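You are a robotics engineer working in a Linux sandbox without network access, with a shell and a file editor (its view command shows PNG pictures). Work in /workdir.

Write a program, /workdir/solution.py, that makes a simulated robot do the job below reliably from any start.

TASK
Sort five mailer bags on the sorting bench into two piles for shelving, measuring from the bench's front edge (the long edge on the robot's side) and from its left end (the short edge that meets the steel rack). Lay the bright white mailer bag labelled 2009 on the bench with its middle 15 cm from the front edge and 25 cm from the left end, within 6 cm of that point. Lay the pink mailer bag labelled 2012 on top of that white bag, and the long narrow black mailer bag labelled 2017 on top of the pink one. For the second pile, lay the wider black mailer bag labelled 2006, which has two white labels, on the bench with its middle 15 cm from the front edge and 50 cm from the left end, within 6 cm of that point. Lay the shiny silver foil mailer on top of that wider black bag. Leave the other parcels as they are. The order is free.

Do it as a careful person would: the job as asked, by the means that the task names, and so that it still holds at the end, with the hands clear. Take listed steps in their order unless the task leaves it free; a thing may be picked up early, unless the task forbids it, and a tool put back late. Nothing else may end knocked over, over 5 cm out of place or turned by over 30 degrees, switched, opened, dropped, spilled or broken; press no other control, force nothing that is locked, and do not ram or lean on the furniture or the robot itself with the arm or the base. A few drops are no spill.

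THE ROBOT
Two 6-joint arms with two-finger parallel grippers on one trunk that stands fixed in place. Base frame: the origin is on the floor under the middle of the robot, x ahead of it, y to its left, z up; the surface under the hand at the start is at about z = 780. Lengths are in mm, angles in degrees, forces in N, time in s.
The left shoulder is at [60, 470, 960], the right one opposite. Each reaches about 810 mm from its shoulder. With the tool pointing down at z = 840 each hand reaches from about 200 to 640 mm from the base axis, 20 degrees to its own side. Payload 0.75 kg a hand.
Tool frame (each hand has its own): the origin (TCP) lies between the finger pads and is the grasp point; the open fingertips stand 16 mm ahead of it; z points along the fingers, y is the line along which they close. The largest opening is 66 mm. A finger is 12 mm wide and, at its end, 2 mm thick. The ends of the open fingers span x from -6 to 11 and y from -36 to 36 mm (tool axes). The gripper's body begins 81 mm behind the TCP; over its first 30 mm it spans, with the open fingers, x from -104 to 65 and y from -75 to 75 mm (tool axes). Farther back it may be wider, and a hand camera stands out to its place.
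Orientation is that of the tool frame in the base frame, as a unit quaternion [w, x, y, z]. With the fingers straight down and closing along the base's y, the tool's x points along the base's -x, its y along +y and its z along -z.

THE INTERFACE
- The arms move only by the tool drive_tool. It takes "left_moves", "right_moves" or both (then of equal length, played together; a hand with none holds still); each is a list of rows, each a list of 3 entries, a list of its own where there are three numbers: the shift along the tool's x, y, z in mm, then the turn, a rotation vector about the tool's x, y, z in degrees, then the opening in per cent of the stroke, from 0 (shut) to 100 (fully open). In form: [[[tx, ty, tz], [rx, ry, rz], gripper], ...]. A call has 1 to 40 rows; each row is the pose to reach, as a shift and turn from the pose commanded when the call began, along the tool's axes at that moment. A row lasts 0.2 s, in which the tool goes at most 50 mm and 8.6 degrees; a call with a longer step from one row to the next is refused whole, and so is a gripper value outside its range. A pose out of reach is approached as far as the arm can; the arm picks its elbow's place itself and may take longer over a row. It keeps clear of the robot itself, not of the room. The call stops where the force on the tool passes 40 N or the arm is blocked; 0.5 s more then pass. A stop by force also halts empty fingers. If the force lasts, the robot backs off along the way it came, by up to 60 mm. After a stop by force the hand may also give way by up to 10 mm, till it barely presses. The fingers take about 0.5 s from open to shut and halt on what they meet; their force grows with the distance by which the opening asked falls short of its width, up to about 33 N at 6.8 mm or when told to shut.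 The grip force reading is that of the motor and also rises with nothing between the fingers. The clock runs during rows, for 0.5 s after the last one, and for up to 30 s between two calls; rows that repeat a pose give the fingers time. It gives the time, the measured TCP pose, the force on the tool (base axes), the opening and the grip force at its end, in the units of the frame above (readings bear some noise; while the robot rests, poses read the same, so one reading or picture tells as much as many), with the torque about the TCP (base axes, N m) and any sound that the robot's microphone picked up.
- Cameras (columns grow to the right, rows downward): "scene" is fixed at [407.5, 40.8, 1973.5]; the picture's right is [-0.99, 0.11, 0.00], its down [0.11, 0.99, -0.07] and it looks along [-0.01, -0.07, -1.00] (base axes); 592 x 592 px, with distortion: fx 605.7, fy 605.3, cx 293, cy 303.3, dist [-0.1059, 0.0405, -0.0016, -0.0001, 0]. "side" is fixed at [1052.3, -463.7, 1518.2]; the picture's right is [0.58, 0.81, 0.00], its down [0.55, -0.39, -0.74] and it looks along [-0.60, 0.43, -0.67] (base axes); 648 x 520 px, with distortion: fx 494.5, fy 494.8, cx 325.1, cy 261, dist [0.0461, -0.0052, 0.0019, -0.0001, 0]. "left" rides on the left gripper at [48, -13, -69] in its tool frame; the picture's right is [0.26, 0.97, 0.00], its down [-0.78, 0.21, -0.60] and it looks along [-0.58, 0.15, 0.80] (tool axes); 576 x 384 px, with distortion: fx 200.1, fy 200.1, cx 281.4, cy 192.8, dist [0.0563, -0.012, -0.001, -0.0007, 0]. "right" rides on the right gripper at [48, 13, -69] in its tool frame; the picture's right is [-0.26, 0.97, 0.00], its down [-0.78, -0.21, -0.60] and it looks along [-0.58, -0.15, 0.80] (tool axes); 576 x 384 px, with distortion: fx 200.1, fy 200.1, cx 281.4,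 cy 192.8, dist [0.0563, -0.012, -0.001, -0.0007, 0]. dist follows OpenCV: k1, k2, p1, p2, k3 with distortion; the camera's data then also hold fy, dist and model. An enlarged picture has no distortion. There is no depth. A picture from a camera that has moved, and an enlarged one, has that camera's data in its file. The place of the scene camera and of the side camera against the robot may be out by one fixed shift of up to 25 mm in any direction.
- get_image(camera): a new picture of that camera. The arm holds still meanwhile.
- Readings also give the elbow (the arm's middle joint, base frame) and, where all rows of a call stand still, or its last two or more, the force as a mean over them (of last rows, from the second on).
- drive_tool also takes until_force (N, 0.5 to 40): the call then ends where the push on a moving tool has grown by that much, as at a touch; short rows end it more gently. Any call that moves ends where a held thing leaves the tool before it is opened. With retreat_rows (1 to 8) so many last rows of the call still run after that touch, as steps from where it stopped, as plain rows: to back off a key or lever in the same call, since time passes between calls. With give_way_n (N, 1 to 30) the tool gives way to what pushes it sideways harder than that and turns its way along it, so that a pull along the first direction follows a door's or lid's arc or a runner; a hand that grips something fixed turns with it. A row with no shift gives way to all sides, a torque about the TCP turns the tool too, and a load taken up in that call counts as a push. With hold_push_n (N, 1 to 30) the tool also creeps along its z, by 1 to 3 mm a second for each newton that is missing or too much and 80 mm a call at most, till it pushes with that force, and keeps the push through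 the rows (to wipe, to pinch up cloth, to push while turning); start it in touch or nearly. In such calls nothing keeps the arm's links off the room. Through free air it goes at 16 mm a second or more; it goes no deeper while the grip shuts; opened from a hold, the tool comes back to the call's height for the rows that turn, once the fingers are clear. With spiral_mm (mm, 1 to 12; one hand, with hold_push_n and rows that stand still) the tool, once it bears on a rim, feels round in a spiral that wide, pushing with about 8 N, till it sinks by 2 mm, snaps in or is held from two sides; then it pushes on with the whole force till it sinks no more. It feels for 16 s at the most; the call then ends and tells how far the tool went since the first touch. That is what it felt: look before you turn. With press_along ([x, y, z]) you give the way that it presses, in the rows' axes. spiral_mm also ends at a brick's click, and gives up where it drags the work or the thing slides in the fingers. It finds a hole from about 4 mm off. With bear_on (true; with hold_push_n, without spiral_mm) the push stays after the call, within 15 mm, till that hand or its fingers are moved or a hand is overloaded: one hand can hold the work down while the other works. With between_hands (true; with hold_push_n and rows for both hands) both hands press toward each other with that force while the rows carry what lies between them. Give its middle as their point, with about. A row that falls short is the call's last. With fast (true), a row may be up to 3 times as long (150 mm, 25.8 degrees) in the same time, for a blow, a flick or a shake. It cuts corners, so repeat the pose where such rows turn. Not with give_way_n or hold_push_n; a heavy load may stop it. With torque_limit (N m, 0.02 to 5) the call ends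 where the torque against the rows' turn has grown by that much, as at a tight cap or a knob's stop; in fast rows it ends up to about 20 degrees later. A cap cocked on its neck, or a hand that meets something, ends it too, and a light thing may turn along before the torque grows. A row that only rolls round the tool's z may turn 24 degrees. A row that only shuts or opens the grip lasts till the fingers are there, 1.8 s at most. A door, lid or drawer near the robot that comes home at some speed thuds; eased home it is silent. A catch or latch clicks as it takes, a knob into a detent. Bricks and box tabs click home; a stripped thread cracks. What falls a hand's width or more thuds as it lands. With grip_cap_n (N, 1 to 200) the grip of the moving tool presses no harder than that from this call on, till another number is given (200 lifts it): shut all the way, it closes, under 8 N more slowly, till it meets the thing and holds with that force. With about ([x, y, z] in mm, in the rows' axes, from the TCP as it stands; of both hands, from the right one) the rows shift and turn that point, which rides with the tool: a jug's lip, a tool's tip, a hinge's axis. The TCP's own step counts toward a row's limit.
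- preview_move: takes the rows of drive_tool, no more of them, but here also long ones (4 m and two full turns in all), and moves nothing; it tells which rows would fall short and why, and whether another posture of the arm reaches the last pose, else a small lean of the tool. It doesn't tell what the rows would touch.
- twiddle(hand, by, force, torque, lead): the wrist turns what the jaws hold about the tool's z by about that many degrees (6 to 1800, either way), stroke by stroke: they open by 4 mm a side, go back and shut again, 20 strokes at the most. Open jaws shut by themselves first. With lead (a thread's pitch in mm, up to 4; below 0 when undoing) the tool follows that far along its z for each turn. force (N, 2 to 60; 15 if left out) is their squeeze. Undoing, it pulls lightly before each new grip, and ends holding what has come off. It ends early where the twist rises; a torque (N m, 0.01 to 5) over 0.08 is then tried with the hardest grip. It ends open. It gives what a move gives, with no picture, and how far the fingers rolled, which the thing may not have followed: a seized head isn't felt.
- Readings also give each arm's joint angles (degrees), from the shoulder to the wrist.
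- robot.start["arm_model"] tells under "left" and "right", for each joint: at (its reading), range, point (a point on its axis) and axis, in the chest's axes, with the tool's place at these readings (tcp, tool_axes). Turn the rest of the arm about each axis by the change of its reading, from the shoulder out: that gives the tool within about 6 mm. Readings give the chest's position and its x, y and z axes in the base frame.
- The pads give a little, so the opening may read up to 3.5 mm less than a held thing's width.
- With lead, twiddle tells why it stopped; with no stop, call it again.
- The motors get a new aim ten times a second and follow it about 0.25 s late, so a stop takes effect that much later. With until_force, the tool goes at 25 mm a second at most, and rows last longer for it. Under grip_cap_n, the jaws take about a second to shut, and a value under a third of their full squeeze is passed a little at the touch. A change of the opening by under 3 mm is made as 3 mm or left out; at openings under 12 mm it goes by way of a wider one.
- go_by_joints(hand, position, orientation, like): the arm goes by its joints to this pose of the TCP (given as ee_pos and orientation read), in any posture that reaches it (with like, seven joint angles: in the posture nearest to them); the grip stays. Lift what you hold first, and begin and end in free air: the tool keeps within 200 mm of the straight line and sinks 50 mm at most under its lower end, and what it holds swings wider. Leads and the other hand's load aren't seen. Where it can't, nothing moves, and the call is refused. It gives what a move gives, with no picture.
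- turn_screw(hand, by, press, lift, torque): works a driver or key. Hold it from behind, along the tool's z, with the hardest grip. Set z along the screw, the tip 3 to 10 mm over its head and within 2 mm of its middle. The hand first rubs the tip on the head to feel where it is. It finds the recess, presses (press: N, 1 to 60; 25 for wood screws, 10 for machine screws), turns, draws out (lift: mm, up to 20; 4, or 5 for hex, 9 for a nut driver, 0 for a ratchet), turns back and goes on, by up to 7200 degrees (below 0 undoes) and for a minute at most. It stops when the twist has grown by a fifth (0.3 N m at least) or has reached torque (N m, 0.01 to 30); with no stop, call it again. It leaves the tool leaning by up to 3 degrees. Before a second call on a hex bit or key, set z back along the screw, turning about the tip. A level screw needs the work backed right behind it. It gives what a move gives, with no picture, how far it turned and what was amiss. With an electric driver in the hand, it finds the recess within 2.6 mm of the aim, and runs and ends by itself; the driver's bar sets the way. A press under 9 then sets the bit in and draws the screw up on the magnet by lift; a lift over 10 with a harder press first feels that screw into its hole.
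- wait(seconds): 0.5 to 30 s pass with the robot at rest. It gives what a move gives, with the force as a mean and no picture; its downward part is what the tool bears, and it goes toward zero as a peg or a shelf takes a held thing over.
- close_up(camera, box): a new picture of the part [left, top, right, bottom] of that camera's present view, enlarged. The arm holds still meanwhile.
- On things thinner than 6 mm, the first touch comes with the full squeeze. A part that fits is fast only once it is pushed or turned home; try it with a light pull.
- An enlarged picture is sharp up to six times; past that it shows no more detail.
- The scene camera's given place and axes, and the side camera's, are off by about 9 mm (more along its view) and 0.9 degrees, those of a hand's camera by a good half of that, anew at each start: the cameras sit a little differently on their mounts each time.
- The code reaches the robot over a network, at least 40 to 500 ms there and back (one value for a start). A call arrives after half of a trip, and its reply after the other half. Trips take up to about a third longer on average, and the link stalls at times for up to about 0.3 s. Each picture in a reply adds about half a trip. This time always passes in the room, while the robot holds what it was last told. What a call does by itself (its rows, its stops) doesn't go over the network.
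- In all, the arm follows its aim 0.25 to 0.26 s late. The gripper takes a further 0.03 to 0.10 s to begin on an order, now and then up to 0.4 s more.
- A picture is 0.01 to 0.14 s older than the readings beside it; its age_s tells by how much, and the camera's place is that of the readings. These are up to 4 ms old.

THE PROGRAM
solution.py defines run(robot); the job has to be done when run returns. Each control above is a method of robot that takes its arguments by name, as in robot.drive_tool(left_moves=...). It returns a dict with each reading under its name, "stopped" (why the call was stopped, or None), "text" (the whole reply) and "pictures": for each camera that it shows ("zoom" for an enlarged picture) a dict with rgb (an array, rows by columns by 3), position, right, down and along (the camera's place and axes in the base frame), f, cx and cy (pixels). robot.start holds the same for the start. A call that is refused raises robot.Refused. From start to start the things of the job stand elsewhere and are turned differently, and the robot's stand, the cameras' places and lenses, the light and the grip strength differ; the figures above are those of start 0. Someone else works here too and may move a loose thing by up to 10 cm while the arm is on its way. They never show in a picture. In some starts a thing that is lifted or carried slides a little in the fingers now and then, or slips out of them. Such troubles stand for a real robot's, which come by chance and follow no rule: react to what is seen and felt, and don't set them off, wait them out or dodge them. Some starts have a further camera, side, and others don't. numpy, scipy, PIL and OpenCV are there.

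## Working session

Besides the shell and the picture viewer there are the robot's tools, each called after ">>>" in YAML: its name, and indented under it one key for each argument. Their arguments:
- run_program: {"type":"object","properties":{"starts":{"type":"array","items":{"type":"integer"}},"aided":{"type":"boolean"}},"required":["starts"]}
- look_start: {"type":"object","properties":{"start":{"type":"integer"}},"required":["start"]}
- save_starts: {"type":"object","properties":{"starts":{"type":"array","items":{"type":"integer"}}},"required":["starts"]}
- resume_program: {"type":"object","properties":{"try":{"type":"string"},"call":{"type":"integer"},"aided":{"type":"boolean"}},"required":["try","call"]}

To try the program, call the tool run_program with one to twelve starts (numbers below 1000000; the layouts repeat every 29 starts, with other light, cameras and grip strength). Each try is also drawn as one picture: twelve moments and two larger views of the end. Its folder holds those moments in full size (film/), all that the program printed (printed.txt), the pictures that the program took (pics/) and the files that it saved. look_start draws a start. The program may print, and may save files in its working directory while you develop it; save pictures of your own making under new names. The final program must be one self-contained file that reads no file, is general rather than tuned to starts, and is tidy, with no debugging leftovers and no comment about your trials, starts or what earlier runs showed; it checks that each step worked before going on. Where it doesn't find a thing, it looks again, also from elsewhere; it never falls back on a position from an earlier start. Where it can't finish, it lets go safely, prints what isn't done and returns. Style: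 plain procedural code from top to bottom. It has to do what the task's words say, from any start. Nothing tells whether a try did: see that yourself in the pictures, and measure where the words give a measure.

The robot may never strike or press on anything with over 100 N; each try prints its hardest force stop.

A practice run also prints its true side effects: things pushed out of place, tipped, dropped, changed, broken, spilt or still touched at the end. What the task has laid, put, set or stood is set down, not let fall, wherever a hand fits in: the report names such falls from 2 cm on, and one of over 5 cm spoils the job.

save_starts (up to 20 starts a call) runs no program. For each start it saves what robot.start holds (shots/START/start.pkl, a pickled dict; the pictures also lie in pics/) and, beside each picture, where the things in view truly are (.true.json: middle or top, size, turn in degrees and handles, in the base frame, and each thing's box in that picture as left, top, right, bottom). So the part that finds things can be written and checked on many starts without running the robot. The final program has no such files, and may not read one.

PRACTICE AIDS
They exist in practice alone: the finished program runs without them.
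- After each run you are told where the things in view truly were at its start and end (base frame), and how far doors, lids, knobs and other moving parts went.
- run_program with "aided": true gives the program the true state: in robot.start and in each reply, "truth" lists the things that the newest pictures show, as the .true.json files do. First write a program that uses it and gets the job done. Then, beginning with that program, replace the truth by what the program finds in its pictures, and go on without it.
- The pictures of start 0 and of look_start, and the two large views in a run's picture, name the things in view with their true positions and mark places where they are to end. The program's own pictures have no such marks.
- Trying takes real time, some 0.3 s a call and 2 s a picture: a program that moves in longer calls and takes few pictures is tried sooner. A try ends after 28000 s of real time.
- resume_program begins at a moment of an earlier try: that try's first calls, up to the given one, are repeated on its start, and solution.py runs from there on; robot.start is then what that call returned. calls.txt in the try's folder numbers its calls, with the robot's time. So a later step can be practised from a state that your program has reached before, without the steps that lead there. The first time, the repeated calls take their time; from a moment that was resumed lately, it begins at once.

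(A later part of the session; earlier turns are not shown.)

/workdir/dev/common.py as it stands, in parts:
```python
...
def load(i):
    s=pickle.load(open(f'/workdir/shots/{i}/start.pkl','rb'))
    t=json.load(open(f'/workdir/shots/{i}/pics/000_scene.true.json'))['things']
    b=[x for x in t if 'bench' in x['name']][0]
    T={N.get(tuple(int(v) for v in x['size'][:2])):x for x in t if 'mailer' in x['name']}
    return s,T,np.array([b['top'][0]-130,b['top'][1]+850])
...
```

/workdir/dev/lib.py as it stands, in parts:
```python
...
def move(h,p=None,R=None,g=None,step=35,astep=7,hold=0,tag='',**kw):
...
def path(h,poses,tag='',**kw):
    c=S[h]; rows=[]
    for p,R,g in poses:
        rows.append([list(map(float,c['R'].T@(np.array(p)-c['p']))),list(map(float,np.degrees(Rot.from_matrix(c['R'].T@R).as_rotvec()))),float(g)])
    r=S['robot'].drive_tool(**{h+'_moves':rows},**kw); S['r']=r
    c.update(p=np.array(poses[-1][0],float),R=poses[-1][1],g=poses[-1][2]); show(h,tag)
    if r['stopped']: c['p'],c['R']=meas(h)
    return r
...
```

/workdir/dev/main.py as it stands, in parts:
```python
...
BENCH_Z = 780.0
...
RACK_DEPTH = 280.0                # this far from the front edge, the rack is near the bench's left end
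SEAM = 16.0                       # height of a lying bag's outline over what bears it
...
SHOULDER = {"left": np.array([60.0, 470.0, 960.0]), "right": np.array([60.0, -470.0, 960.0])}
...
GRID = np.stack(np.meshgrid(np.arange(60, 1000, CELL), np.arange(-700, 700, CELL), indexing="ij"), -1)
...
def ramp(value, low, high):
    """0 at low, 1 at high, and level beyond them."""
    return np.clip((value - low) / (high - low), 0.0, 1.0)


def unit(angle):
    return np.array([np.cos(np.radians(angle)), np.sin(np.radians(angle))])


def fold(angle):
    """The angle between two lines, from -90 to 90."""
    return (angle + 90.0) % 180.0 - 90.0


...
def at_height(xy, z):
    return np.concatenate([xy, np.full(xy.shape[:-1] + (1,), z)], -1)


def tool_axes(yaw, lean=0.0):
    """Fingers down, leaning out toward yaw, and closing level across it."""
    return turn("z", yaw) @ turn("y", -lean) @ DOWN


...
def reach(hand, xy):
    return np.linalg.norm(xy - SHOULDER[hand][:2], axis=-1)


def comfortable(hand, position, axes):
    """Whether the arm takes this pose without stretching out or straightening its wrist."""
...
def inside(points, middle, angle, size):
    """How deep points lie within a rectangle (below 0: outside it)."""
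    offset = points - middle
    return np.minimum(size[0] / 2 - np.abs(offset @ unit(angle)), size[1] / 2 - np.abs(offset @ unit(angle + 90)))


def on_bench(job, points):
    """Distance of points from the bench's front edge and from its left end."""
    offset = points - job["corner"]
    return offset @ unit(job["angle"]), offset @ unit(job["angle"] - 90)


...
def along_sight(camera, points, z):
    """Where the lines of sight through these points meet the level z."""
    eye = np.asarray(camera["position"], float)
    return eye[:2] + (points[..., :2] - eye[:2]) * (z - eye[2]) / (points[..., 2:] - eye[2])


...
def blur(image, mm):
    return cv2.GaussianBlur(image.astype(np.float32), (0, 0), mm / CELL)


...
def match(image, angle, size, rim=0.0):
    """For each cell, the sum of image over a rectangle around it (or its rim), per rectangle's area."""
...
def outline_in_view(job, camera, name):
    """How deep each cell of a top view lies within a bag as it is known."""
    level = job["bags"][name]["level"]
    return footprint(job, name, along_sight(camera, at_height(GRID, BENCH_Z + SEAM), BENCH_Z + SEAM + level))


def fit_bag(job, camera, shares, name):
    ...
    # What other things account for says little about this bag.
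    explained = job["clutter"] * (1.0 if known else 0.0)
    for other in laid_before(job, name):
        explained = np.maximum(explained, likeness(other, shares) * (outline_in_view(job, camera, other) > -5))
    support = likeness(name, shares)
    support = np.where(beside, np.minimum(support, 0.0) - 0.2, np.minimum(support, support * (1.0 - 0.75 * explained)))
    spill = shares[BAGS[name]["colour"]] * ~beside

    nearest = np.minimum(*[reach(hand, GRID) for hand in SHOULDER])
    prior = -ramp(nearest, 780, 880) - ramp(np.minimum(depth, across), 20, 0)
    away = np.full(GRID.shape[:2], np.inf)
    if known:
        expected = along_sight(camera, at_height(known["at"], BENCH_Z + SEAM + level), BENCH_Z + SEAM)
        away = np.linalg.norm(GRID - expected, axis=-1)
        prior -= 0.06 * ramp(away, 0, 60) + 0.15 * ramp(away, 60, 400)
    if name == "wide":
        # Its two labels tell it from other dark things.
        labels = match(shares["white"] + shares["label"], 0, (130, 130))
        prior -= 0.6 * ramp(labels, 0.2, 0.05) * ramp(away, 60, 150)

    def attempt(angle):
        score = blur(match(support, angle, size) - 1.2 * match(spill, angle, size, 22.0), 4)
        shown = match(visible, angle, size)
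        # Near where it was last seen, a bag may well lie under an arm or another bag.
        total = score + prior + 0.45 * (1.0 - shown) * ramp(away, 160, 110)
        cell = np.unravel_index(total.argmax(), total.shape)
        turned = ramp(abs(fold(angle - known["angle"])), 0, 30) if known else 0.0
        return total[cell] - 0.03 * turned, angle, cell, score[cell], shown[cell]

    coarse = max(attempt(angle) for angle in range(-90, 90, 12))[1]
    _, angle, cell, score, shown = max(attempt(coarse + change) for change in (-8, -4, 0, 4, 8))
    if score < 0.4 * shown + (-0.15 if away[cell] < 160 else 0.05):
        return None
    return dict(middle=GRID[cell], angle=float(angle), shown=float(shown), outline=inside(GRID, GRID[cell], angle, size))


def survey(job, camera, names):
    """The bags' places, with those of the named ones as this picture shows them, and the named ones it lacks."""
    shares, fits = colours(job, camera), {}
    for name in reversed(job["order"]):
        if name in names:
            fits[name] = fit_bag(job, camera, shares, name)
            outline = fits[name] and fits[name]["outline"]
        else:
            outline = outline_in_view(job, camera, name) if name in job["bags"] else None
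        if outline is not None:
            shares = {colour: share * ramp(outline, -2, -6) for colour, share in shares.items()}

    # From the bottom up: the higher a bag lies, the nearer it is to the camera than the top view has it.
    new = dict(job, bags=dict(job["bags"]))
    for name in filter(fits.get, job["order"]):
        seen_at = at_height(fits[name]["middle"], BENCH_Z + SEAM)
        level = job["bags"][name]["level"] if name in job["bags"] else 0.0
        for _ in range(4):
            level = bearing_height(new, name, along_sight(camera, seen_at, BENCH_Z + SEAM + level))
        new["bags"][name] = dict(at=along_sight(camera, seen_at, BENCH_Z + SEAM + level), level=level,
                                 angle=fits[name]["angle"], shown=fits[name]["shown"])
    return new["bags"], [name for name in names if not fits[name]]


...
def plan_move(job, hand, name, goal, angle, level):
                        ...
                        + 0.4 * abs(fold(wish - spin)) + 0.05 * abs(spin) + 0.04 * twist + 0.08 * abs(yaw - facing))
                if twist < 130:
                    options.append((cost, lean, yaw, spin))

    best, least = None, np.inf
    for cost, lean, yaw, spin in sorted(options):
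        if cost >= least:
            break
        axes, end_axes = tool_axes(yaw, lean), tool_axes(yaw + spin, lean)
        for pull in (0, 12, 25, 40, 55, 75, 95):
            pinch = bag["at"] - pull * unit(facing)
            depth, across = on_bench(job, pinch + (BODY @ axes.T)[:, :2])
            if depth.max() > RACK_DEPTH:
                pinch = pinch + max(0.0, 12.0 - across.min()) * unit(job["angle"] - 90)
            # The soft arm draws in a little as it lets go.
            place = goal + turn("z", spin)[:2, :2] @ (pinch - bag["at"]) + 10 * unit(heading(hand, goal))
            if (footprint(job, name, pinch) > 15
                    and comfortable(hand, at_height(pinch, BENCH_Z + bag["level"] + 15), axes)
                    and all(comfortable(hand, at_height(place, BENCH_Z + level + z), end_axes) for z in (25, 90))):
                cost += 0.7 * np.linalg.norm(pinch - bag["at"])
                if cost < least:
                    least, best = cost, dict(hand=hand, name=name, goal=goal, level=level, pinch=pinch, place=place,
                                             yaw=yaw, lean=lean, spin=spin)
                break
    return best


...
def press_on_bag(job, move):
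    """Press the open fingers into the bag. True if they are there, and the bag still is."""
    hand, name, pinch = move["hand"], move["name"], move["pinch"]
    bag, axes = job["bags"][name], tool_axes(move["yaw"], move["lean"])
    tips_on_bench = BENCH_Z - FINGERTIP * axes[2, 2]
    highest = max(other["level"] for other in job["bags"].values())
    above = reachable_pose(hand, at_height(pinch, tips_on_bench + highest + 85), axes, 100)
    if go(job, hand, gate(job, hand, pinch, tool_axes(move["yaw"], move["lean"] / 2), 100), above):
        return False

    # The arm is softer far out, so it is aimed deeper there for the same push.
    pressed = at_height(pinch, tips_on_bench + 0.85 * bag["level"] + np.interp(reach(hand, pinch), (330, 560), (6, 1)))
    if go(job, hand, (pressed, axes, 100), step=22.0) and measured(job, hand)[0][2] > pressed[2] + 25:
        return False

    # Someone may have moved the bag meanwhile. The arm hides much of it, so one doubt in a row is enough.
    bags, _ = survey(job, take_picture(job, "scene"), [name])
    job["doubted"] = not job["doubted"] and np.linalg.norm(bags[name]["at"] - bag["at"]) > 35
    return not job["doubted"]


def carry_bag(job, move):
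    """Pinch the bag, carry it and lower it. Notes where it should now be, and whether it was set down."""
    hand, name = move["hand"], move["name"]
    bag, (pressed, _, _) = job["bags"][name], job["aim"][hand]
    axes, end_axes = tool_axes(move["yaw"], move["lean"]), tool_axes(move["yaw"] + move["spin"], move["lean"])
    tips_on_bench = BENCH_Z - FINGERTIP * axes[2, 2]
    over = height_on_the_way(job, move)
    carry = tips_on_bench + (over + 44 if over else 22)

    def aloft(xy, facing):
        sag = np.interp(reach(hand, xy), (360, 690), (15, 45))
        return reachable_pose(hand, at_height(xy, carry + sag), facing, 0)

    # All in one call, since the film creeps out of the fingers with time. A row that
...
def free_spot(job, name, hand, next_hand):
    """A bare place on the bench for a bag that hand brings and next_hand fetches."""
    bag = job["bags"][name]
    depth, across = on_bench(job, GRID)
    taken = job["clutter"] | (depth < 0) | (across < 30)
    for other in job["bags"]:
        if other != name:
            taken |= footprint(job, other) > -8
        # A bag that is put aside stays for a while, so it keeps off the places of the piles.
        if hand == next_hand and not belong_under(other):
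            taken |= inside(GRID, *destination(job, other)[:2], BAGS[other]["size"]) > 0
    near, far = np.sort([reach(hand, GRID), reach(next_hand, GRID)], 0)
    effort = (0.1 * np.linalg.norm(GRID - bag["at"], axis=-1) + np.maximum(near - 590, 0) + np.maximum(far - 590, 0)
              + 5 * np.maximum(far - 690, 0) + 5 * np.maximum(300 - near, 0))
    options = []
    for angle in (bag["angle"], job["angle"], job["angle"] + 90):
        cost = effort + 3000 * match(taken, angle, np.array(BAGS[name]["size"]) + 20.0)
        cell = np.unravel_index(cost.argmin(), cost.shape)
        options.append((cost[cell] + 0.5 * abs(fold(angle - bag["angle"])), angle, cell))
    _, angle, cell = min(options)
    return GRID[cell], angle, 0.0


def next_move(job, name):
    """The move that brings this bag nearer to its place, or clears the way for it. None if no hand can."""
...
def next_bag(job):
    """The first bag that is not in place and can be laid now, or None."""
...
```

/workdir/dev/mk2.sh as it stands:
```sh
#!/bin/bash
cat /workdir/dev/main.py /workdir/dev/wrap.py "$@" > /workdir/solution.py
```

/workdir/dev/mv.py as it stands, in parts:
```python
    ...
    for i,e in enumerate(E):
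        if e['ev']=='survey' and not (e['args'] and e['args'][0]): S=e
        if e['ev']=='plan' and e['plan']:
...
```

```bash
cd /workdir && python3 - <<'E'
s=open('dev/main.py').read()
old=s[s.index("    nearest = np.minimum(*[reach(hand, GRID)"):s.index("def survey(")]
new='''    nearest = np.minimum(*[reach(hand, GRID) for hand in SHOULDER])
    prior = -ramp(nearest, 780, 880) - ramp(np.minimum(depth, across), 20, 0)
    away = np.full(GRID.shape[:2], np.inf)
    if known:
        expected = along_sight(camera, at_height(known["at"], BENCH_Z + SEAM + level), BENCH_Z + SEAM)
        away = np.linalg.norm(GRID - expected, axis=-1)
        prior -= 0.06 * ramp(away, 0, 60) + 0.15 * ramp(away, 60, 400)
        # Near where it was last seen, it may well lie under an arm or another bag.
        support += 0.45 * (1.0 - visible) * ramp(outline_in_view(job, camera, name), -130, -90)
    if name == "wide":
        # Its two labels tell it from other dark things.
        labels = match(shares["white"] + shares["label"], 0, (130, 130))
        prior -= 0.6 * ramp(labels, 0.2, 0.05) * ramp(away, 60, 150)

    def attempt(angle):
        score = blur(match(support, angle, size) - 1.2 * match(spill, angle, size, 22.0), 4)
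        cell = np.unravel_index((score + prior).argmax(), score.shape)
        turned = ramp(abs(fold(angle - known["angle"])), 0, 30) if known else 0.0
        return score[cell] + prior[cell] - 0.03 * turned, angle, cell, score[cell]

    coarse = max(attempt(angle) for angle in range(-90, 90, 12))[1]
    _, angle, cell, score = max(attempt(coarse + change) for change in (-8, -4, 0, 4, 8))
    outline = inside(GRID, GRID[cell], angle, size)
    shown = visible[outline > 0].mean()
    if score < (0.27 if away[cell] < 160 else 0.05 + 0.4 * shown):
        return None
    return dict(middle=GRID[cell], angle=float(angle), shown=float(shown), outline=outline)


'''
open('dev/main.py','w').write(s.replace(old,new))
E
cat > dev/tp.py <<'E'
import sys,time; sys.path.insert(0,'/workdir/dev')
from common import load,np
import main as M
DIM={'white':83,'pink':103,'long':0,'wide':87,'foil':0}
for i in map(int,sys.argv[1:]):
    s,T,c0=load(i%1000)
    job=dict(reading=s,bags={n:dict(at=np.array(T[n]['centre'][:2]),angle=M.fold(T[n]['yaw']+DIM[n]),level=0.) for n in M.BAGS},order=list(M.BAGS),corner=c0,angle=0.,set_down=set(),tries=dict.fromkeys(M.BAGS,0))
    d,a=M.on_bench(job,M.GRID); job['clutter']=(a>810)&(d>270)|(d>520)
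    o=f'{i} '; t0=time.time()
    if i>=1000:
        r=np.random.default_rng(i); n=list(M.BAGS)[r.integers(5)]; v=100*M.unit(r.uniform(-100,100)); job['bags'][n]['at']+=v; o+=f'[{n} {v.round()}] '
    while name:=M.next_bag(job):
        job['tries'][name]+=1
        p=M.next_move(job,name)
        if p is None: o+=f'{name} NOPLAN'; break
        name=p['name']; hand=p['hand']; goal=p['goal']; b=job['bags'][name]
        o+=f"{name[:2]}{hand[0].upper()} l{p['lean']} r{M.fold(p['yaw']-b['angle']):.0f} s{p['spin']:.0f} o{np.linalg.norm(p['pinch']-b['at']):.0f}"+(f" {goal.round()}" if name in('long','pink','foil') and p['level']==0 else '')+'|'
        job['bags'][name]=dict(at=goal,angle=b['angle']+p['spin'],level=p['level']); job['set_down'].add(name)
        job['order']=[x for x in job['order'] if x!=name]+[name]
    print(o,f'{time.time()-t0:.1f}',flush=True)
E
(python3 dev/tp.py $(seq 0 14) > /tmp/a.txt 2>&1 & (python3 dev/tp.py $(seq 1000 1009); python3 dev/replay.py runs/010_start1 7) > /tmp/b.txt 2>&1; wait); cat /tmp/a.txt /tmp/b.txt
```

```text
0 whL l6 r-3 s7 o0|piL l27 r-49 s-13 o12|loR l33 r28 s0 o0 [411.  -4.]|loL l3 r-4 s-1 o0|wiR l0 r1 s3 o0|foR l0 r-3 s100 o0| 3.9
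1 whL l15 r-0 s7 o0|piR l36 r20 s-5 o0|loR l24 r19 s0 o0|wiR l0 r-5 s3 o0|foR l0 r-2 s90 o0| 2.4
2 whL l0 r2 s4 o0|piL l12 r-18 s-13 o0|loR l18 r15 s0 o0 [414.  -1.]|loL l3 r2 s-5 o0|wiR l0 r2 s3 o0|foR l0 r-2 s84 o0| 2.6
3 whL l3 r-2 s7 o0|piL l33 r-66 s-22 o0|loR l21 r22 s0 o0 [414.  -1.]|loL l3 r-3 s0 o0|wiR l0 r1 s3 o0|foR l0 r3 s96 o0| 2.4
4 whL l3 r-2 s7 o0|piL l30 r-29 s-13 o0|loR l21 r22 s0 o0 [414.  -1.]|loL l3 r-3 s0 o0|wiR l0 r-3 s3 o0|foR l6 r2 s93 o0| 2.3
5 whL l6 r1 s2 o0|piL l36 r29 s77 o0|loR l21 r22 s0 o0 [414.  -1.]|loL l3 r-3 s0 o0|wiR l0 r2 s4 o0|foR l0 r-2 s0 o0| 2.3
6 whL l0 r-5 s-6 o0|piL l33 r40 s76 o12|loR l33 r18 s0 o12 [414.  -1.]|loL l3 r-3 s0 o0|wiR l0 r1 s3 o0|foR l3 r-2 s92 o0| 2.5
7 whL l0 r-4 s0 o0|piL l12 r18 s72 o0|loR l18 r18 s0 o0 [414.  -1.]|loL l3 r-3 s0 o0|wiR l0 r2 s3 o0|foR l0 r0 s95 o0| 1.6
8 whL l0 r1 s-2 o0|piL l33 r-42 s0 o12|loR l27 r14 s0 o0 [375. -28.]|loL l3 r-14 s0 o0|wiR l0 r-2 s1 o0|foR l0 r-2 s90 o0| 2.0
9 whL l6 r-6 s4 o0|piL l30 r-30 s-9 o25|loR l21 r22 s0 o0 [414.  -1.]|loL l3 r-3 s4 o0|wiR l0 r1 s3 o0|foR l3 r-1 s111 o0| 1.9
10 whL l3 r-2 s7 o0|piL l27 r-49 s-13 o12|loR l21 r22 s0 o0 [414.  -1.]|loL l3 r-3 s0 o0|wiR l0 r2 s-1 o0|foR l0 r-2 s90 o0| 1.8
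11 whL l3 r-2 s6 o0|piL l30 r-40 s-6 o12|loR l36 r8 s0 o12 [384. -22.]|loL l3 r-8 s-2 o0|wiR l0 r-5 s7 o0|foR l0 r-2 s90 o0| 2.0
12 whL l0 r-7 s10 o0|piL l27 r-49 s-13 o12|loR l12 r2 s0 o0 [405.  -7.]|loL l3 r2 s-4 o0|wiR l0 r1 s3 o0|foR l0 r-2 s90 o0| 2.6
13 whL l3 r-2 s7 o0|piL l27 r-36 s-10 o0|loR l21 r6 s0 o0 [402. -10.]|loL l3 r0 s5 o0|wiR l0 r1 s3 o0|foR l0 r-2 s90 o0| 1.5
14 whL l0 r2 s-2 o0|piL l12 r-30 s-6 o0|loR l18 r14 s0 o0 [414.  -1.]|loL l3 r1 s-6 o0|wiR l0 r2 s3 o0|foR l0 r5 s90 o0| 1.3
1000 [pink [94. 35.]] whL l6 r-3 s7 o0|piL l33 r-52 s0 o55 [600. 233.]|piL l3 r-7 s-13 o0|loR l33 r28 s0 o0 [411.  -4.]|loL l3 r-4 s-1 o0|wiR l0 r1 s3 o0|foR l0 r-3 s100 o0| 3.2
1001 [foil [-12. -99.]] whL l15 r-0 s7 o0|piR l36 r20 s-5 o0|loR l24 r19 s0 o0|wiR l0 r-5 s3 o0|foR l0 r-2 s90 o0| 1.8
1002 [wide [ 88. -48.]] whL l0 r2 s4 o0|piL l12 r-18 s-13 o0|loR l18 r15 s0 o0 [414.  -1.]|loL l3 r2 s-5 o0|wiR l0 r-1 s3 o0|foR l0 r-2 s84 o0| 2.3
1003 [pink [ 66. -75.]] whL l3 r-2 s7 o0|pink NOPLAN 0.7
1004 [wide [ 28. -96.]] whL l3 r-2 s7 o0|piL l30 r-29 s-13 o0|loR l21 r22 s0 o0 [414.  -1.]|loL l3 r-3 s0 o0|wiR l0 r2 s3 o0|foR l6 r2 s93 o0| 1.7
1005 [long [  7. 100.]] whL l6 r1 s2 o0|loR l33 r28 s0 o25 [ 378. -472.]|piL l36 r29 s77 o0|loR l0 r-0 s0 o0 [366. -34.]|loL l3 r1 s0 o0|wiR l0 r2 s4 o0|foR l0 r-2 s0 o0| 2.1
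1006 [long [94. 34.]] whL l0 r-5 s-6 o0|piL l33 r40 s76 o12|loR l45 r27 s0 o75 [414.  -1.]|loL l3 r-3 s0 o0|wiR l0 r1 s3 o0|foR l3 r-2 s92 o0| 2.0
1007 [white [45. 89.]] whL l24 r26 s0 o60|piL l12 r18 s72 o0|loR l18 r18 s0 o0 [414.  -1.]|loL l3 r-3 s0 o0|wiR l0 r2 s3 o0|foR l0 r0 s95 o0| 1.5
1008 [pink [46. 89.]] whL l0 r1 s-2 o0|piL l33 r-24 s-16 o12|loR l27 r14 s0 o0 [375. -28.]|loL l3 r-14 s-16 o0|wiR l0 r-2 s1 o0|foR l0 r-2 s90 o0| 1.9
1009 [wide [ 82. -57.]] whL l6 r-6 s4 o0|piL l30 r-30 s-9 o25|loR l21 r22 s0 o0 [414.  -1.]|loL l3 r-3 s4 o0|wiR l0 r-1 s3 o0|foR l3 r-1 s111 o0| 2.0
  5 wh e-13,13 a-6 l0/11 s1.0|pi e-2,14 a6 l0/4 s1.0|lo e1,16 a6 l0/9 s1.0|wi e2,1 a-94 l0/7 s1.0|fo e2,5 a-2 l0/3 s1.0| 3.2
 20 wh e-10,7 a-6 l0/11 s1.0|pi e-2,8 a6 l0/4 s1.0|lo e4,13 a6 l0/9 s1.0|wi e2,-2 a-94 l0/7 s1.0|fo e5,-1 a-2 l0/3 s1.0| 3.0
 28 wh e-10,-2 a-6 l0/0 s1.0|pi e-2,8 a6 l0/4 s1.0|lo e4,13 a6 l0/9 s1.0|wi e2,-2 a-94 l0/7 s1.0|fo e5,-1 a-2 l0/3 s1.0| 3.0
 36 wh e-9,-5 a-6 l0/-1 s0.2|pi e-5,6 a-2 l42/38 s1.0|lo e4,13 a6 l0/9 s1.0|wi e2,-2 a-94 l0/7 s1.0|fo e5,-1 a-2 l0/3 s1.0| 2.9
 44 wh e-12,-9 a-6 l0/-1 s0.1|pi e-1,-5 a-2 l42/33 s0.2|lo e-8,2 a2 l75/60 s1.0|wi e2,-2 a-94 l0/7 s1.0|fo e5,-1 a-2 l0/3 s1.0| 2.8
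 52 wh e-12,-9 a-6 l0/-1 s0.1|pi e-1,-5 a-2 l42/33 s0.2|lo e-11,2 a2 l75/60 s1.0|wi e-1,-3 a62 l0/-1 s1.0|fo e5,-1 a-2 l0/3 s1.0| 2.8
 60 wh e-12,-9 a-6 l0/-1 s0.1|pi e-1,-5 a-2 l42/33 s0.2|lo e-11,2 a2 l75/60 s1.0|wi e-4,-5 a62 l0/-1 s0.3|fo e1,-0 a70 l34/29 s1.0| 2.8
```

```bash
cd /workdir && python3 - <<'E'
import sys; sys.path.insert(0,'dev')
from common import *
import main as M
s,T,c0=load(3); print(c0,{n:T[n]['centre'] for n in M.BAGS})
at=np.array(T['pink']['centre'][:2])+[66,-75]; print([M.reach(h,at) for h in M.SHOULDER])
for r in range(700,770,10):
    print(r,[l for l in range(0,60,3) if M.comfortable('right',np.array([60.+r,-470,795]),M.tool_axes(0,l))])
for r in range(450,700,30):
    print(r,[l for l in range(0,60,3) if all(M.comfortable('right',np.array([60.+r,-470,780+z]),M.tool_axes(0,l)) for z in (25,90))])
E
```

```text
[235. 400.] {'white': [622.0, 278.0, 807.0], 'pink': [633.0, 82.0, 800.0], 'long': [616.0, -124.0, 805.0], 'wide': [379.0, -301.0, 803.0], 'foil': [602.0, -302.0, 799.0]}
[np.float64(789.1070903242475), np.float64(797.4020316001207)]
700 [36, 39, 42, 45]
710 [39, 42, 45]
720 [45, 48]
730 [48]
740 [51]
750 []
760 []
450 [0, 3, 6, 9, 12, 15, 18, 21, 54, 57]
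480 [0, 3, 6, 9, 12, 15, 18, 21, 24, 54, 57]
510 [0, 3, 6, 9, 12, 15, 18, 21, 24, 27, 57]
540 [0, 3, 6, 9, 12, 15, 18, 21, 24, 27, 30]
570 [0, 3, 6, 9, 12, 15, 18, 21, 24, 27, 30]
600 [9, 12, 15, 18, 21, 24, 27, 30, 33]
630 [18, 21, 24, 27, 30, 33, 36]
660 [27, 30, 33, 36, 39]
690 [36, 39, 42, 45]
```

```bash
cd /workdir && python3 - <<'E'
s=open('dev/main.py').read()
s=s.replace('''        axes, end_axes = tool_axes(yaw, lean), tool_axes(yaw + spin, lean)
''','''        axes, end_axes = tool_axes(yaw, lean), tool_axes(yaw + spin, min(lean, 33))
''')
s=s.replace('''                                             yaw=yaw, lean=lean, spin=spin)''','''                                             yaw=yaw, lean=lean, spin=spin, axes=axes, end_axes=end_axes)''')
s=s.replace('''    bag, axes = job["bags"][name], tool_axes(move["yaw"], move["lean"])
''','''    bag, axes = job["bags"][name], move["axes"]
''')
s=s.replace('''    hand, name = move["hand"], move["name"]
    bag, (pressed, _, _) = job["bags"][name], job["aim"][hand]
    axes, end_axes = tool_axes(move["yaw"], move["lean"]), tool_axes(move["yaw"] + move["spin"], move["lean"])
''','''    hand, name, axes, end_axes = move["hand"], move["name"], move["axes"], move["end_axes"]
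    bag, pressed = job["bags"][name], job["aim"][hand][0]
''')
s=s.replace('''    taken = job["clutter"] | (depth < 0) | (across < 30)
''','''    taken = job["clutter"] | (depth < 0) | (across < np.where(depth > RACK_DEPTH, 100, 30))
''')
open('dev/main.py','w').write(s)
E
python3 dev/tp.py 1000 1003 1006 1 5 | cut -c1-260; dev/mk2.sh; python3 -c "import ast;ast.parse(open('solution.py').read())"
```

```text
1000 [pink [94. 35.]] whL l6 r-3 s7 o0|piL l33 r-42 s-13 o55 [594. 221.]|piL l3 r-5 s0 o0|loR l33 r28 s0 o0 [411.  -4.]|loL l3 r-4 s-1 o0|wiR l0 r1 s3 o0|foR l0 r-3 s100 o0| 2.9
1003 [pink [ 66. -75.]] whL l3 r-2 s7 o0|pink NOPLAN 1.1
1006 [long [94. 34.]] whL l0 r-5 s-6 o0|piL l33 r40 s76 o12|loR l45 r27 s0 o75 [414.  -1.]|loL l3 r-3 s0 o0|wiR l0 r1 s3 o0|foR l3 r-2 s92 o0| 1.5
1 whL l15 r-0 s7 o0|piR l36 r20 s-5 o0|loR l24 r19 s0 o0|wiR l0 r-5 s3 o0|foR l0 r-2 s90 o0| 1.3
5 whL l6 r1 s2 o0|piL l36 r29 s77 o0|loR l21 r22 s0 o0 [414.  -1.]|loL l3 r-3 s0 o0|wiR l0 r2 s4 o0|foR l0 r-2 s0 o0| 1.3
```

>>> run_program:
  starts: [1,8,19,24,133,147,132,101,6,11]
  aided: true

```text
start 1: the program ran to its end; ended at 166 s after 67 calls; force stops 0; side effects: none; picture: runs/016_start1/film.png
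truly, at the start (base frame, mm): mailer bag middle [622.0, 178.0, 807.0], turned -90.0 degrees; sorting bench front top [365.0, -550.0, 780.0], turned -90.0 degrees; mailer bag middle [635.0, -69.0, 800.0], turned -98.0 degrees; mailer bag middle [683.0, -242.0, 805.0], turned 1.0 degrees; mailer bag middle [379.0, -401.0, 803.0], turned 0.0 degrees; foil mailer middle [601.0, -390.0, 799.0], turned 0.0 degrees; parcel box middle [600.0, -575.0, 815.0], turned -84.0 degrees; parcel box middle [740.0, 580.0, 1179.0], turned -92.0 degrees
truly, at the end (base frame, mm): mailer bag middle [394.0, 58.0, 796.0]; sorting bench front top [365.0, -550.0, 780.0], turned -90.0 degrees; mailer bag middle [392.0, 44.0, 831.0]; mailer bag middle [386.0, 40.0, 865.0]; mailer bag middle [387.0, -198.0, 795.0]; foil mailer middle [384.0, -200.0, 831.0]; parcel box middle [600.0, -575.0, 815.0], turned -84.0 degrees; parcel box middle [610.0, -715.0, 810.0], turned -94.0 degrees
truly, parts that move: flat kitchen scale tare button slides from 0 (shut) to 2 (open) mm: -0 at the start, -0 to -0 on the way, -0 at the end
Both piles are laid.
whL piR loR wiR foR | real 548 wh 12/z16 pi 14/z51 lo 7/z85 wi 3/z15 fo 4/z51

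start 8: the program ran to its end; ended at 381 s after 139 calls; force stops 0; side effects: none; picture: runs/016_start8/film.png
truly, at the start (base frame, mm): mailer bag middle [592.0, 309.0, 807.0], turned 99.0 degrees; sorting bench front top [365.0, -450.0, 780.0], turned -90.0 degrees; mailer bag middle [631.0, 58.0, 800.0], turned -87.0 degrees; mailer bag middle [643.0, -129.0, 805.0], turned -164.0 degrees; mailer bag middle [391.0, -300.0, 803.0], turned -178.0 degrees; foil mailer middle [601.0, -290.0, 799.0], turned 0.0 degrees; parcel box middle [600.0, -475.0, 815.0], turned -84.0 degrees; parcel box middle [740.0, 680.0, 1179.0], turned -92.0 degrees
truly, at the end (base frame, mm): mailer bag middle [393.0, 147.0, 796.0]; sorting bench front top [365.0, -450.0, 780.0], turned -90.0 degrees; mailer bag middle [387.0, 164.0, 829.0]; mailer bag middle [395.0, 150.0, 859.0]; mailer bag middle [386.0, -108.0, 796.0]; foil mailer middle [385.0, -108.0, 832.0]; parcel box middle [610.0, -615.0, 810.0], turned -94.0 degrees; parcel box middle [600.0, -475.0, 815.0], turned -84.0 degrees
truly, parts that move: flat kitchen scale tare button slides from 0 (shut) to 2 (open) mm: -0 at the start, -0 to -0 on the way, -0 at the end
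Both piles are laid.
whL piL loR loL ! loL ! loL ! loL loL ! loL piL loL wiR foR | real 1403 wh 9/z16 pi 18/z49 lo 16/z79 wi 8/z16 fo 1/z52

start 19: the program ran to its end; ended at 525 s after 191 calls; force stops 0; side effects: mailer was dropped, not set down; mailer bag was let fall 4 cm into its place; foil mailer was let fall 10 cm into its place; picture: runs/016_start19/film.png
truly, at the start (base frame, mm): mailer bag middle [618.0, 323.0, 807.0], turned -86.0 degrees; sorting bench front top [365.0, -450.0, 780.0], turned -90.0 degrees; mailer bag middle [630.0, 105.0, 800.0], turned -13.0 degrees; mailer bag middle [650.0, -108.0, 805.0], turned 176.0 degrees; mailer bag middle [379.0, -301.0, 803.0], turned 0.0 degrees; foil mailer middle [601.0, -290.0, 799.0], turned 0.0 degrees; parcel box middle [740.0, 680.0, 1179.0], turned -92.0 degrees
truly, at the end (base frame, mm): mailer bag middle [387.0, 157.0, 794.0]; sorting bench front top [365.0, -450.0, 780.0], turned -90.0 degrees; mailer bag middle [394.0, 95.0, 812.0]; mailer bag middle [394.0, 43.0, 817.0]; mailer bag middle [390.0, -112.0, 796.0]; foil mailer middle [364.0, -119.0, 830.0]; parcel box middle [610.0, -615.0, 810.0], turned -94.0 degrees; parcel box middle [600.0, -475.0, 815.0], turned -84.0 degrees
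truly, parts that move: flat kitchen scale tare button slides from 0 (shut) to 2 (open) mm: -0 at the start, -0 to -0 on the way, -0 at the end
Not done: pink bag 2012 is not in place; long black bag 2017 is not in place.
whL? whL piL piL loR loL ! loL loL ! loL ! piL ! piL ! piL loL loL ! loL ! loL ! loL ! wiR foR | real 1957 wh 7/z14 pi 62/z32 lo 52/z37 wi 13/z16 fo 27/z50

start 24: the program ran to its end; ended at 394 s after 148 calls; force stops 0; side effects: none; picture: runs/016_start24/film.png
truly, at the start (base frame, mm): mailer bag middle [576.0, 367.0, 807.0], turned 81.0 degrees; sorting bench front top [315.0, -400.0, 780.0], turned -90.0 degrees; mailer bag middle [568.0, 118.0, 800.0], turned -90.0 degrees; mailer bag middle [592.0, -67.0, 805.0], turned 174.0 degrees; mailer bag middle [331.0, -198.0, 803.0], turned -7.0 degrees; foil mailer middle [585.0, -222.0, 799.0], turned -175.0 degrees; parcel box middle [550.0, -425.0, 815.0], turned -84.0 degrees
truly, at the end (base frame, mm): mailer bag middle [334.0, 199.0, 796.0]; sorting bench front top [315.0, -400.0, 780.0], turned -90.0 degrees; mailer bag middle [323.0, 236.0, 830.0]; mailer bag middle [349.0, 140.0, 826.0]; mailer bag middle [339.0, -57.0, 796.0]; foil mailer middle [336.0, -61.0, 831.0]; parcel box middle [560.0, -565.0, 810.0], turned -94.0 degrees; parcel box middle [550.0, -425.0, 815.0], turned -84.0 degrees
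truly, parts that move: flat kitchen scale tare button slides from 0 (shut) to 2 (open) mm: -0 at the start, -0 to -0 on the way, -0 at the end
Not done: long black bag 2017 is not in place.
whL piL loR loL loL ! loL loL ! loL ! loL ! loL loL ! wiR foR foR | real 1401 wh 1/z16 pi 39/z50 lo 99/z46 wi 8/z16 fo 5/z51

start 133: the program ran to its end; ended at 195 s after 76 calls; force stops 0; side effects: none; picture: runs/016_start133/film.png
truly, at the start (base frame, mm): mailer bag middle [622.0, 301.0, 807.0], turned -91.0 degrees; sorting bench front top [365.0, -450.0, 780.0], turned -90.0 degrees; mailer bag middle [618.0, 68.0, 800.0], turned -90.0 degrees; mailer bag middle [640.0, -113.0, 805.0], turned -177.0 degrees; mailer bag middle [379.0, -301.0, 803.0], turned 0.0 degrees; foil mailer middle [601.0, -290.0, 799.0], turned 0.0 degrees; parcel box middle [740.0, 680.0, 1179.0], turned -92.0 degrees
truly, at the end (base frame, mm): mailer bag middle [387.0, 155.0, 796.0]; sorting bench front top [365.0, -450.0, 780.0], turned -90.0 degrees; mailer bag middle [390.0, 158.0, 836.0]; mailer bag middle [401.0, 144.0, 863.0]; mailer bag middle [382.0, -100.0, 796.0]; foil mailer middle [392.0, -97.0, 832.0]; parcel box middle [610.0, -615.0, 810.0], turned -94.0 degrees; parcel box middle [600.0, -475.0, 815.0], turned -84.0 degrees
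truly, parts that move: flat kitchen scale tare button slides from 0 (shut) to 2 (open) mm: -0 at the start, -0 to -0 on the way, -0 at the end
Both piles are laid.
whL piL loR loL wiR foR | real 648 wh 5/z16 pi 4/z56 lo 18/z83 wi 3/z16 fo 10/z52

start 147: the program ran to its end; ended at 215 s after 81 calls; force stops 1, the hardest at 40 N; side effects: none; picture: runs/016_start147/film.png
truly, at the start (base frame, mm): mailer bag middle [580.0, 355.0, 807.0], turned 93.0 degrees; sorting bench front top [315.0, -400.0, 780.0], turned -90.0 degrees; mailer bag middle [568.0, 118.0, 800.0], turned -90.0 degrees; mailer bag middle [553.0, -57.0, 805.0], turned -175.0 degrees; mailer bag middle [329.0, -251.0, 803.0], turned 0.0 degrees; foil mailer middle [585.0, -238.0, 799.0], turned -174.0 degrees; parcel box middle [550.0, -425.0, 815.0], turned -84.0 degrees
truly, at the end (base frame, mm): mailer bag middle [326.0, 208.0, 796.0]; sorting bench front top [315.0, -400.0, 780.0], turned -90.0 degrees; mailer bag middle [312.0, 217.0, 829.0]; mailer bag middle [319.0, 231.0, 858.0]; mailer bag middle [329.0, -30.0, 796.0]; foil mailer middle [330.0, -35.0, 834.0]; parcel box middle [560.0, -565.0, 810.0], turned -94.0 degrees; parcel box middle [550.0, -425.0, 815.0], turned -84.0 degrees
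Both piles are laid.
F whL? whL piL loR loL wiR foR | real 696 wh 12/z16 pi 17/z49 lo 16/z78 wi 21/z16 fo 5/z54

start 132: the program ran to its end; ended at 180 s after 76 calls; force stops 0; side effects: mailer bag was let fall 2 cm into its place; picture: runs/016_start132/film.png
truly, at the start (base frame, mm): mailer bag middle [572.0, 278.0, 807.0], turned -90.0 degrees; sorting bench front top [315.0, -450.0, 780.0], turned -90.0 degrees; mailer bag middle [568.0, 68.0, 800.0], turned -90.0 degrees; mailer bag middle [583.0, -126.0, 805.0], turned -172.0 degrees; mailer bag middle [329.0, -301.0, 803.0], turned 0.0 degrees; foil mailer middle [562.0, -282.0, 799.0], turned 1.0 degrees; parcel box middle [690.0, 680.0, 1179.0], turned -92.0 degrees
truly, at the end (base frame, mm): mailer bag middle [332.0, 157.0, 796.0]; sorting bench front top [315.0, -450.0, 780.0], turned -90.0 degrees; mailer bag middle [338.0, 167.0, 835.0]; mailer bag middle [357.0, 159.0, 863.0]; mailer bag middle [341.0, -84.0, 796.0]; foil mailer middle [337.0, -83.0, 832.0]; parcel box middle [560.0, -615.0, 810.0], turned -94.0 degrees; parcel box middle [550.0, -475.0, 815.0], turned -84.0 degrees
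truly, parts that move: flat kitchen scale tare button slides from 0 (shut) to 2 (open) mm: -0 at the start, -0 to -0 on the way, -0 at the end
Both piles are laid.
whL piL loR loL wiR foR | real 624 wh 8/z16 pi 12/z55 lo 21/z83 wi 17/z16 fo 4/z52

start 101: the program ran to its end; ended at 206 s after 85 calls; force stops 0; side effects: none; picture: runs/016_start101/film.png
truly, at the start (base frame, mm): mailer bag middle [553.0, 329.0, 807.0], turned -81.0 degrees; sorting bench front top [315.0, -400.0, 780.0], turned -90.0 degrees; mailer bag middle [577.0, 117.0, 800.0], turned 83.0 degrees; mailer bag middle [552.0, -59.0, 805.0], turned 6.0 degrees; mailer bag middle [329.0, -251.0, 803.0], turned 0.0 degrees; foil mailer middle [551.0, -240.0, 799.0], turned 0.0 degrees; parcel box middle [550.0, -425.0, 815.0], turned -84.0 degrees; parcel box middle [690.0, 730.0, 1179.0], turned -92.0 degrees
truly, at the end (base frame, mm): mailer bag middle [342.0, 204.0, 796.0]; sorting bench front top [315.0, -400.0, 780.0], turned -90.0 degrees; mailer bag middle [340.0, 194.0, 833.0]; mailer bag middle [346.0, 176.0, 861.0]; mailer bag middle [338.0, -55.0, 796.0]; foil mailer middle [349.0, -49.0, 830.0]; parcel box middle [560.0, -565.0, 810.0], turned -94.0 degrees; parcel box middle [550.0, -425.0, 815.0], turned -84.0 degrees
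truly, parts that move: flat kitchen scale tare button slides from 0 (shut) to 2 (open) mm: -0 at the start, -0 to -0 on the way, -0 at the end
Both piles are laid.
whL ! whL piL loR loL wiR foR | real 707 wh 8/z16 pi 10/z53 lo 19/z81 wi 6/z16 fo 13/z50

start 6: the program ran to its end; ended at 184 s after 76 calls; force stops 0; side effects: mailer bag was let fall 2 cm into its place; picture: runs/016_start6/film.png
truly, at the start (base frame, mm): mailer bag middle [598.0, 289.0, 807.0], turned 103.0 degrees; sorting bench front top [365.0, -450.0, 780.0], turned -90.0 degrees; mailer bag middle [631.0, 55.0, 800.0], turned 1.0 degrees; mailer bag middle [677.0, -136.0, 805.0], turned -180.0 degrees; mailer bag middle [379.0, -301.0, 803.0], turned 0.0 degrees; foil mailer middle [623.0, -304.0, 799.0], turned 178.0 degrees; parcel box middle [740.0, 680.0, 1179.0], turned -92.0 degrees
truly, at the end (base frame, mm): mailer bag middle [376.0, 156.0, 797.0]; sorting bench front top [365.0, -450.0, 780.0], turned -90.0 degrees; mailer bag middle [376.0, 175.0, 830.0]; mailer bag middle [402.0, 156.0, 854.0]; mailer bag middle [404.0, -107.0, 795.0]; foil mailer middle [423.0, -94.0, 830.0]; parcel box middle [610.0, -615.0, 810.0], turned -94.0 degrees; parcel box middle [600.0, -475.0, 815.0], turned -84.0 degrees
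truly, parts that move: flat kitchen scale tare button slides from 0 (shut) to 2 (open) mm: -0 at the start, -0 to -0 on the way, -0 at the end
Both piles are laid.
whL piL loR loL wiR foR | real 612 wh 11/z17 pi 19/z50 lo 32/z74 wi 20/z15 fo 23/z50

start 11: the program ran to its end; ended at 230 s after 83 calls; force stops 0; side effects: none; picture: runs/016_start11/film.png
truly, at the start (base frame, mm): mailer bag middle [622.0, 285.0, 807.0], turned 91.0 degrees; sorting bench front top [365.0, -450.0, 780.0], turned -90.0 degrees; mailer bag middle [633.0, 75.0, 800.0], turned -88.0 degrees; mailer bag middle [680.0, -124.0, 805.0], turned -169.0 degrees; mailer bag middle [393.0, -296.0, 803.0], turned 176.0 degrees; foil mailer middle [601.0, -290.0, 799.0], turned 0.0 degrees; parcel box middle [740.0, 680.0, 1179.0], turned -92.0 degrees
truly, at the end (base frame, mm): mailer bag middle [390.0, 139.0, 797.0]; sorting bench front top [365.0, -450.0, 780.0], turned -90.0 degrees; mailer bag middle [389.0, 141.0, 834.0]; mailer bag middle [392.0, 126.0, 862.0]; mailer bag middle [380.0, -110.0, 795.0]; foil mailer middle [386.0, -123.0, 831.0]; parcel box middle [610.0, -615.0, 810.0], turned -94.0 degrees; parcel box middle [600.0, -475.0, 815.0], turned -84.0 degrees
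truly, parts that move: flat kitchen scale tare button slides from 0 (shut) to 2 (open) mm: -0 at the start, -0 to -0 on the way, -0 at the end
Both piles are laid.
whL? whL piL loR loL wiR foR | real 761 wh 12/z17 pi 2/z54 lo 15/z82 wi 11/z15 fo 14/z51
```

```bash
cd /workdir && sed -i "s/if e\['ev'\]=='survey' and not (e\['args'\] and e\['args'\]\[0\]): S=e/if e['ev']=='survey' and not (e['args'] and e['args'][0]): S=e/" dev/mv.py && python3 dev/mv.py 'runs/016_start[128]*' '' 30 | cut -c1-160 | awk '/^runs/{p=($0~/start(8|19|24)$/)} p'
```

```text
runs/016_start19
  whiteL lv0>0 ln 0 rel  11 sp   6 no pinch | end 164,174 z16
  whiteL lv0>0 ln 0 rel   7 sp   6 press z 30 F 17  off 0,-11    mv  2 | dt7.4 op 0.9 z 31 F 16 bag 0,4,-13 | end 2,2 z16
  pink L lv0>42 ln27 rel  57 sp -88 press z 23 F 12  off -2,-6    mv  1 | dt9.2 op 7.0 z 62 F  8 bag 4,-6,-7 | end 32,-6 z48
  pink L lv42>42 ln 0 rel  -6 sp -20 press z 57 F 10  off -0,-8    mv  1 | dt6.9 op 2.9 z 64 F  7 bag 7,-3,-12 | end 9,-13 z47
  long R lv0>0 ln33 rel  13 sp   2 press z 30 F 14  off -6,-7    mv  4 | dt7.0 op 3.4 z 24 F 12 bag 13,1,-4 | end 7,8 z17
  long L lv0>75 ln 9 rel -19 sp  16 press z 21 F 12  off -8,-5    mv  3 | dt6.9 op 0.8 z139 F -2 STOP 14/17 slip bag -54,-52,-90 | end -52,-61 z47
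  long L lv67>75 ln 0 rel  -3 sp  44 press z 73 F  6  off 6,-6     mv  1 | dt6.8 op 0.0 z 94 F  6 bag -64,-45,-61 | end -58,-52 z33
  long L lv57>75 ln 0 rel   0 sp  48 press z 65 F  6  off 6,-4     mv  0 | dt4.9 op 0.0 z138 F  3 STOP 9/19 slip bag -10,-7,-115 | end -63,-60 z23
  long L lv39>75 ln 0 rel  -1 sp  48 press z 50 F  6  off 0,-3     mv  1 | dt9.0 op 0.4 z138 F  3 STOP 8/19 slip bag -14,-5,-118 | end -75,-67 z19
  pink L lv42>42 ln 0 rel   2 sp -24 press z 56 F  9  off 3,-11    mv  1 | dt6.9 op 0.0 z 88 F -2 STOP 14/15 slip bag 17,-8,-43 | end 22,-15 z45
  pink L lv42>42 ln 0 rel  -4 sp -12 press z 55 F  8  off 1,2      mv  2 | dt9.1 op 0.0 z107 F -3 STOP 10/13 slip bag 29,-19,-65 | end 34,-22 z42
  pink L lv42>42 ln 0 rel  -4 sp   8 press z 53 F  6  off -1,-1    mv  2 | dt6.9 op 0.8 z 64 F  6 bag -8,-11,-15 | end 3,-26 z43
  long L lv0>75 ln 0 rel   1 sp  24 press z 26 F 15  off -2,-4    mv  1 | dt7.4 op 8.2 z 94 F  6 bag 1,4,-12 | end 0,-24 z69
  long L lv75>0 ln 0 rel   2 sp   0 press z 80 F  6  off -7,-7    mv  2 | dt4.4 op 0.0 z143 F -2 STOP 9/20 slip bag -20,-29,-99 | end -20,-228 z44
  long L lv65>0 ln 0 rel  -1 sp   0 press z 73 F  8  off 10,-2    mv  2 | dt9.8 op 0.0 z131 F -4 STOP 11/20 slip bag -22,-90,-65 | end -30,-208 z59
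  long L lv75>0 ln15 rel   7 sp-100 press z 79 F  6  off 4,10     mv 15 | dt5.8 op 0.0 z 77 F  1 STOP 2/30 slip bag -3,-9,-33 | end -202,-118 z34
  long L lv64>0 ln18 rel   2 sp -84 press z 68 F  6  off 7,-4     mv  1 | dt8.1 op 0.0 z134 F -1 STOP 13/26 slip bag -57,-47,-96 | end -176,-115 z38
  wide R lv0>0 ln 0 rel  -5 sp   8 press z 28 F 15  off 6,-5     mv  1 | dt8.2 op 2.5 z 29 F 14 bag -1,1,-9 | end -0,4 z16
  foil R lv0>34 ln 0 rel  -0 sp  88 press z 23 F 12  off -2,-8    mv  3 | dt8.5 op 3.4 z 56 F  7 bag 2,-1,-5 | end -26,2 z50
runs/016_start24
  whiteL lv0>0 ln 0 rel  15 sp  18 press z 30 F 17  off -2,-22   mv  3 | dt8.0 op 3.2 z 29 F 16 bag -2,12,-9 | end 1,6 z17
  pink L lv0>42 ln12 rel -19 sp   0 press z 23 F 14  off -5,-6    mv  5 | dt7.1 op 7.3 z 65 F  8 bag 8,9,-4 | end 9,3 z59
  long R lv0>0 ln24 rel  19 sp   0 press z 25 F 14  off -7,-10   mv  3 | dt6.6 op 5.1 z 29 F 13 bag 7,6,-10 | end 5,13 z17
  long L lv0>75 ln 3 rel  -5 sp   8 press z 19 F 10  off -9,-12   mv  2 | dt6.4 op 2.7 z 97 F  8 bag 7,8,-15 | end 10,-16 z64
  long L lv75>75 ln 0 rel   0 sp   8 press z 83 F  8  off 4,-18    mv  1 | dt5.1 op 0.0 z133 F -0 STOP 7/12 slip bag -7,3,-81 | end 4,-29 z52
  long L lv70>75 ln 0 rel  -2 sp  28 press z 79 F  6  off -2,-15   mv  2 | dt5.4 op 0.0 z 98 F  5 bag -4,-36,-54 | end 1,-43 z44
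  long L lv50>75 ln 0 rel  -3 sp  28 press z 62 F  7  off -3,-11   mv  1 | dt7.5 op 0.0 z133 F -0 STOP 8/15 slip bag -5,-1,-93 | end 6,-54 z40
  long L lv33>75 ln 0 rel  -5 sp  48 press z 48 F  8  off -8,-9    mv  3 | dt6.6 op 0.0 z117 F -2 STOP 7/18 slip bag 7,-3,-83 | end 9,-70 z34
  long L lv23>75 ln 0 rel   2 sp  56 press z 39 F  8  off -6,-7    mv  0 | dt7.8 op 0.0 z125 F -2 STOP 8/20 slip bag -3,-1,-98 | end -2,-79 z27
  long L lv19>75 ln 0 rel  -1 sp  40 press z 34 F  7  off -5,-7    mv  1 | dt7.4 op 1.1 z 97 F  6 bag 11,-0,-16 | end 15,-32 z54
  long L lv65>75 ln 0 rel  -5 sp -20 press z 75 F  7  off 8,-13    mv  1 | dt4.3 op 0.0 z130 F -3 STOP 7/14 slip bag 3,-2,-84 | end 24,-44 z46
  wide R lv0>0 ln 0 rel  -4 sp  12 press z 27 F 15  off 3,-3     mv  2 | dt6.2 op 1.9 z 27 F 14 bag -6,4,-8 | end 0,9 z16
  foil R lv0>34 ln 0 rel   3 sp  88 press z 23 F 12  off -2,-6    mv  2 | dt8.3 op 1.9 z 58 F  8 bag -2,4,-6 | end -5,-221 z15
  foil R lv0>34 ln 0 rel   2 sp  20 press z 24 F 10  off 6,-7     mv  1 | dt10.5 op 7.0 z 56 F  8 bag 1,6,-5 | end -6,6 z51
runs/016_start8
  whiteL lv0>0 ln 0 rel   6 sp   2 press z 31 F 17  off 7,-1     mv  3 | dt6.9 op 2.9 z 28 F 16 bag -8,5,-7 | end -2,-5 z17
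  pink L lv0>42 ln30 rel -53 sp -24 press z 23 F 12  off -15,13   mv  3 | dt7.5 op 3.8 z 64 F  8 bag 10,-15,-8 | end 1,2 z55
  long R lv0>0 ln27 rel   2 sp -18 press z 27 F 13  off -2,-6    mv  2 | dt6.9 op 4.5 z 29 F 14 bag 4,-4,-10 | end 4,-4 z17
  long L lv0>75 ln 0 rel  -4 sp -36 press z 21 F 11  off -9,11    mv  2 | dt6.7 op 1.0 z137 F -1 STOP 15/19 slip bag -107,-53,-108 | end -102,-55 z29
  long L lv24>75 ln 0 rel  -6 sp   4 press z 40 F  6  off -6,10    mv  0 | dt6.3 op 0.0 z 98 F -3 STOP 16/16 slip bag -72,28,-47 | end -65,21 z51
  long L lv75>75 ln 0 rel  -4 sp  84 press z 86 F  7  off 14,-13   mv  1 | dt5.5 op 0.0 z136 F -1 STOP 8/23 slip bag -12,4,-86 | end -64,-4 z50
  long L lv75>75 ln 0 rel   3 sp  72 press z 85 F  7  off 7,-11    mv  0 | dt11.3 op 1.6 z100 F  9 bag -12,2,-32 | end -5,-0 z58
  long L lv73>0 ln18 rel   7 sp -72 press z 82 F  8  off 8,-11    mv  1 | dt7.1 op 0.0 z150 F  4 STOP 9/24 slip bag -14,1,-92 | end -170,11 z58
  long L lv43>0 ln15 rel  12 sp -68 press z 62 F 12  off 6,-6     mv  1 | dt8.4 op 7.0 z 33 F 15 bag 4,3,-15 | end 13,13 z16
  pink L lv13>42 ln 0 rel  -1 sp  -8 press z 34 F  9  off 9,-12    mv  1 | dt6.8 op 6.7 z 66 F 10 bag -8,7,-10 | end -7,4 z53
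  long L lv0>75 ln 9 rel   4 sp  80 press z 20 F 12  off -4,6     mv  2 | dt8.5 op 6.1 z100 F 12 bag -2,-1,-20 | end 1,-1 z79
  wide R lv0>0 ln 0 rel   1 sp   4 press z 26 F 16  off 1,-0     mv  1 | dt6.8 op 4.2 z 28 F 14 bag 1,-4,-9 | end 4,-6 z16
  foil R lv0>34 ln 0 rel  -0 sp 100 press z 23 F 12  off -2,-4    mv  3 | dt9.1 op 1.3 z 59 F  9 bag -2,-1,-5 | end -8,-2 z52
```

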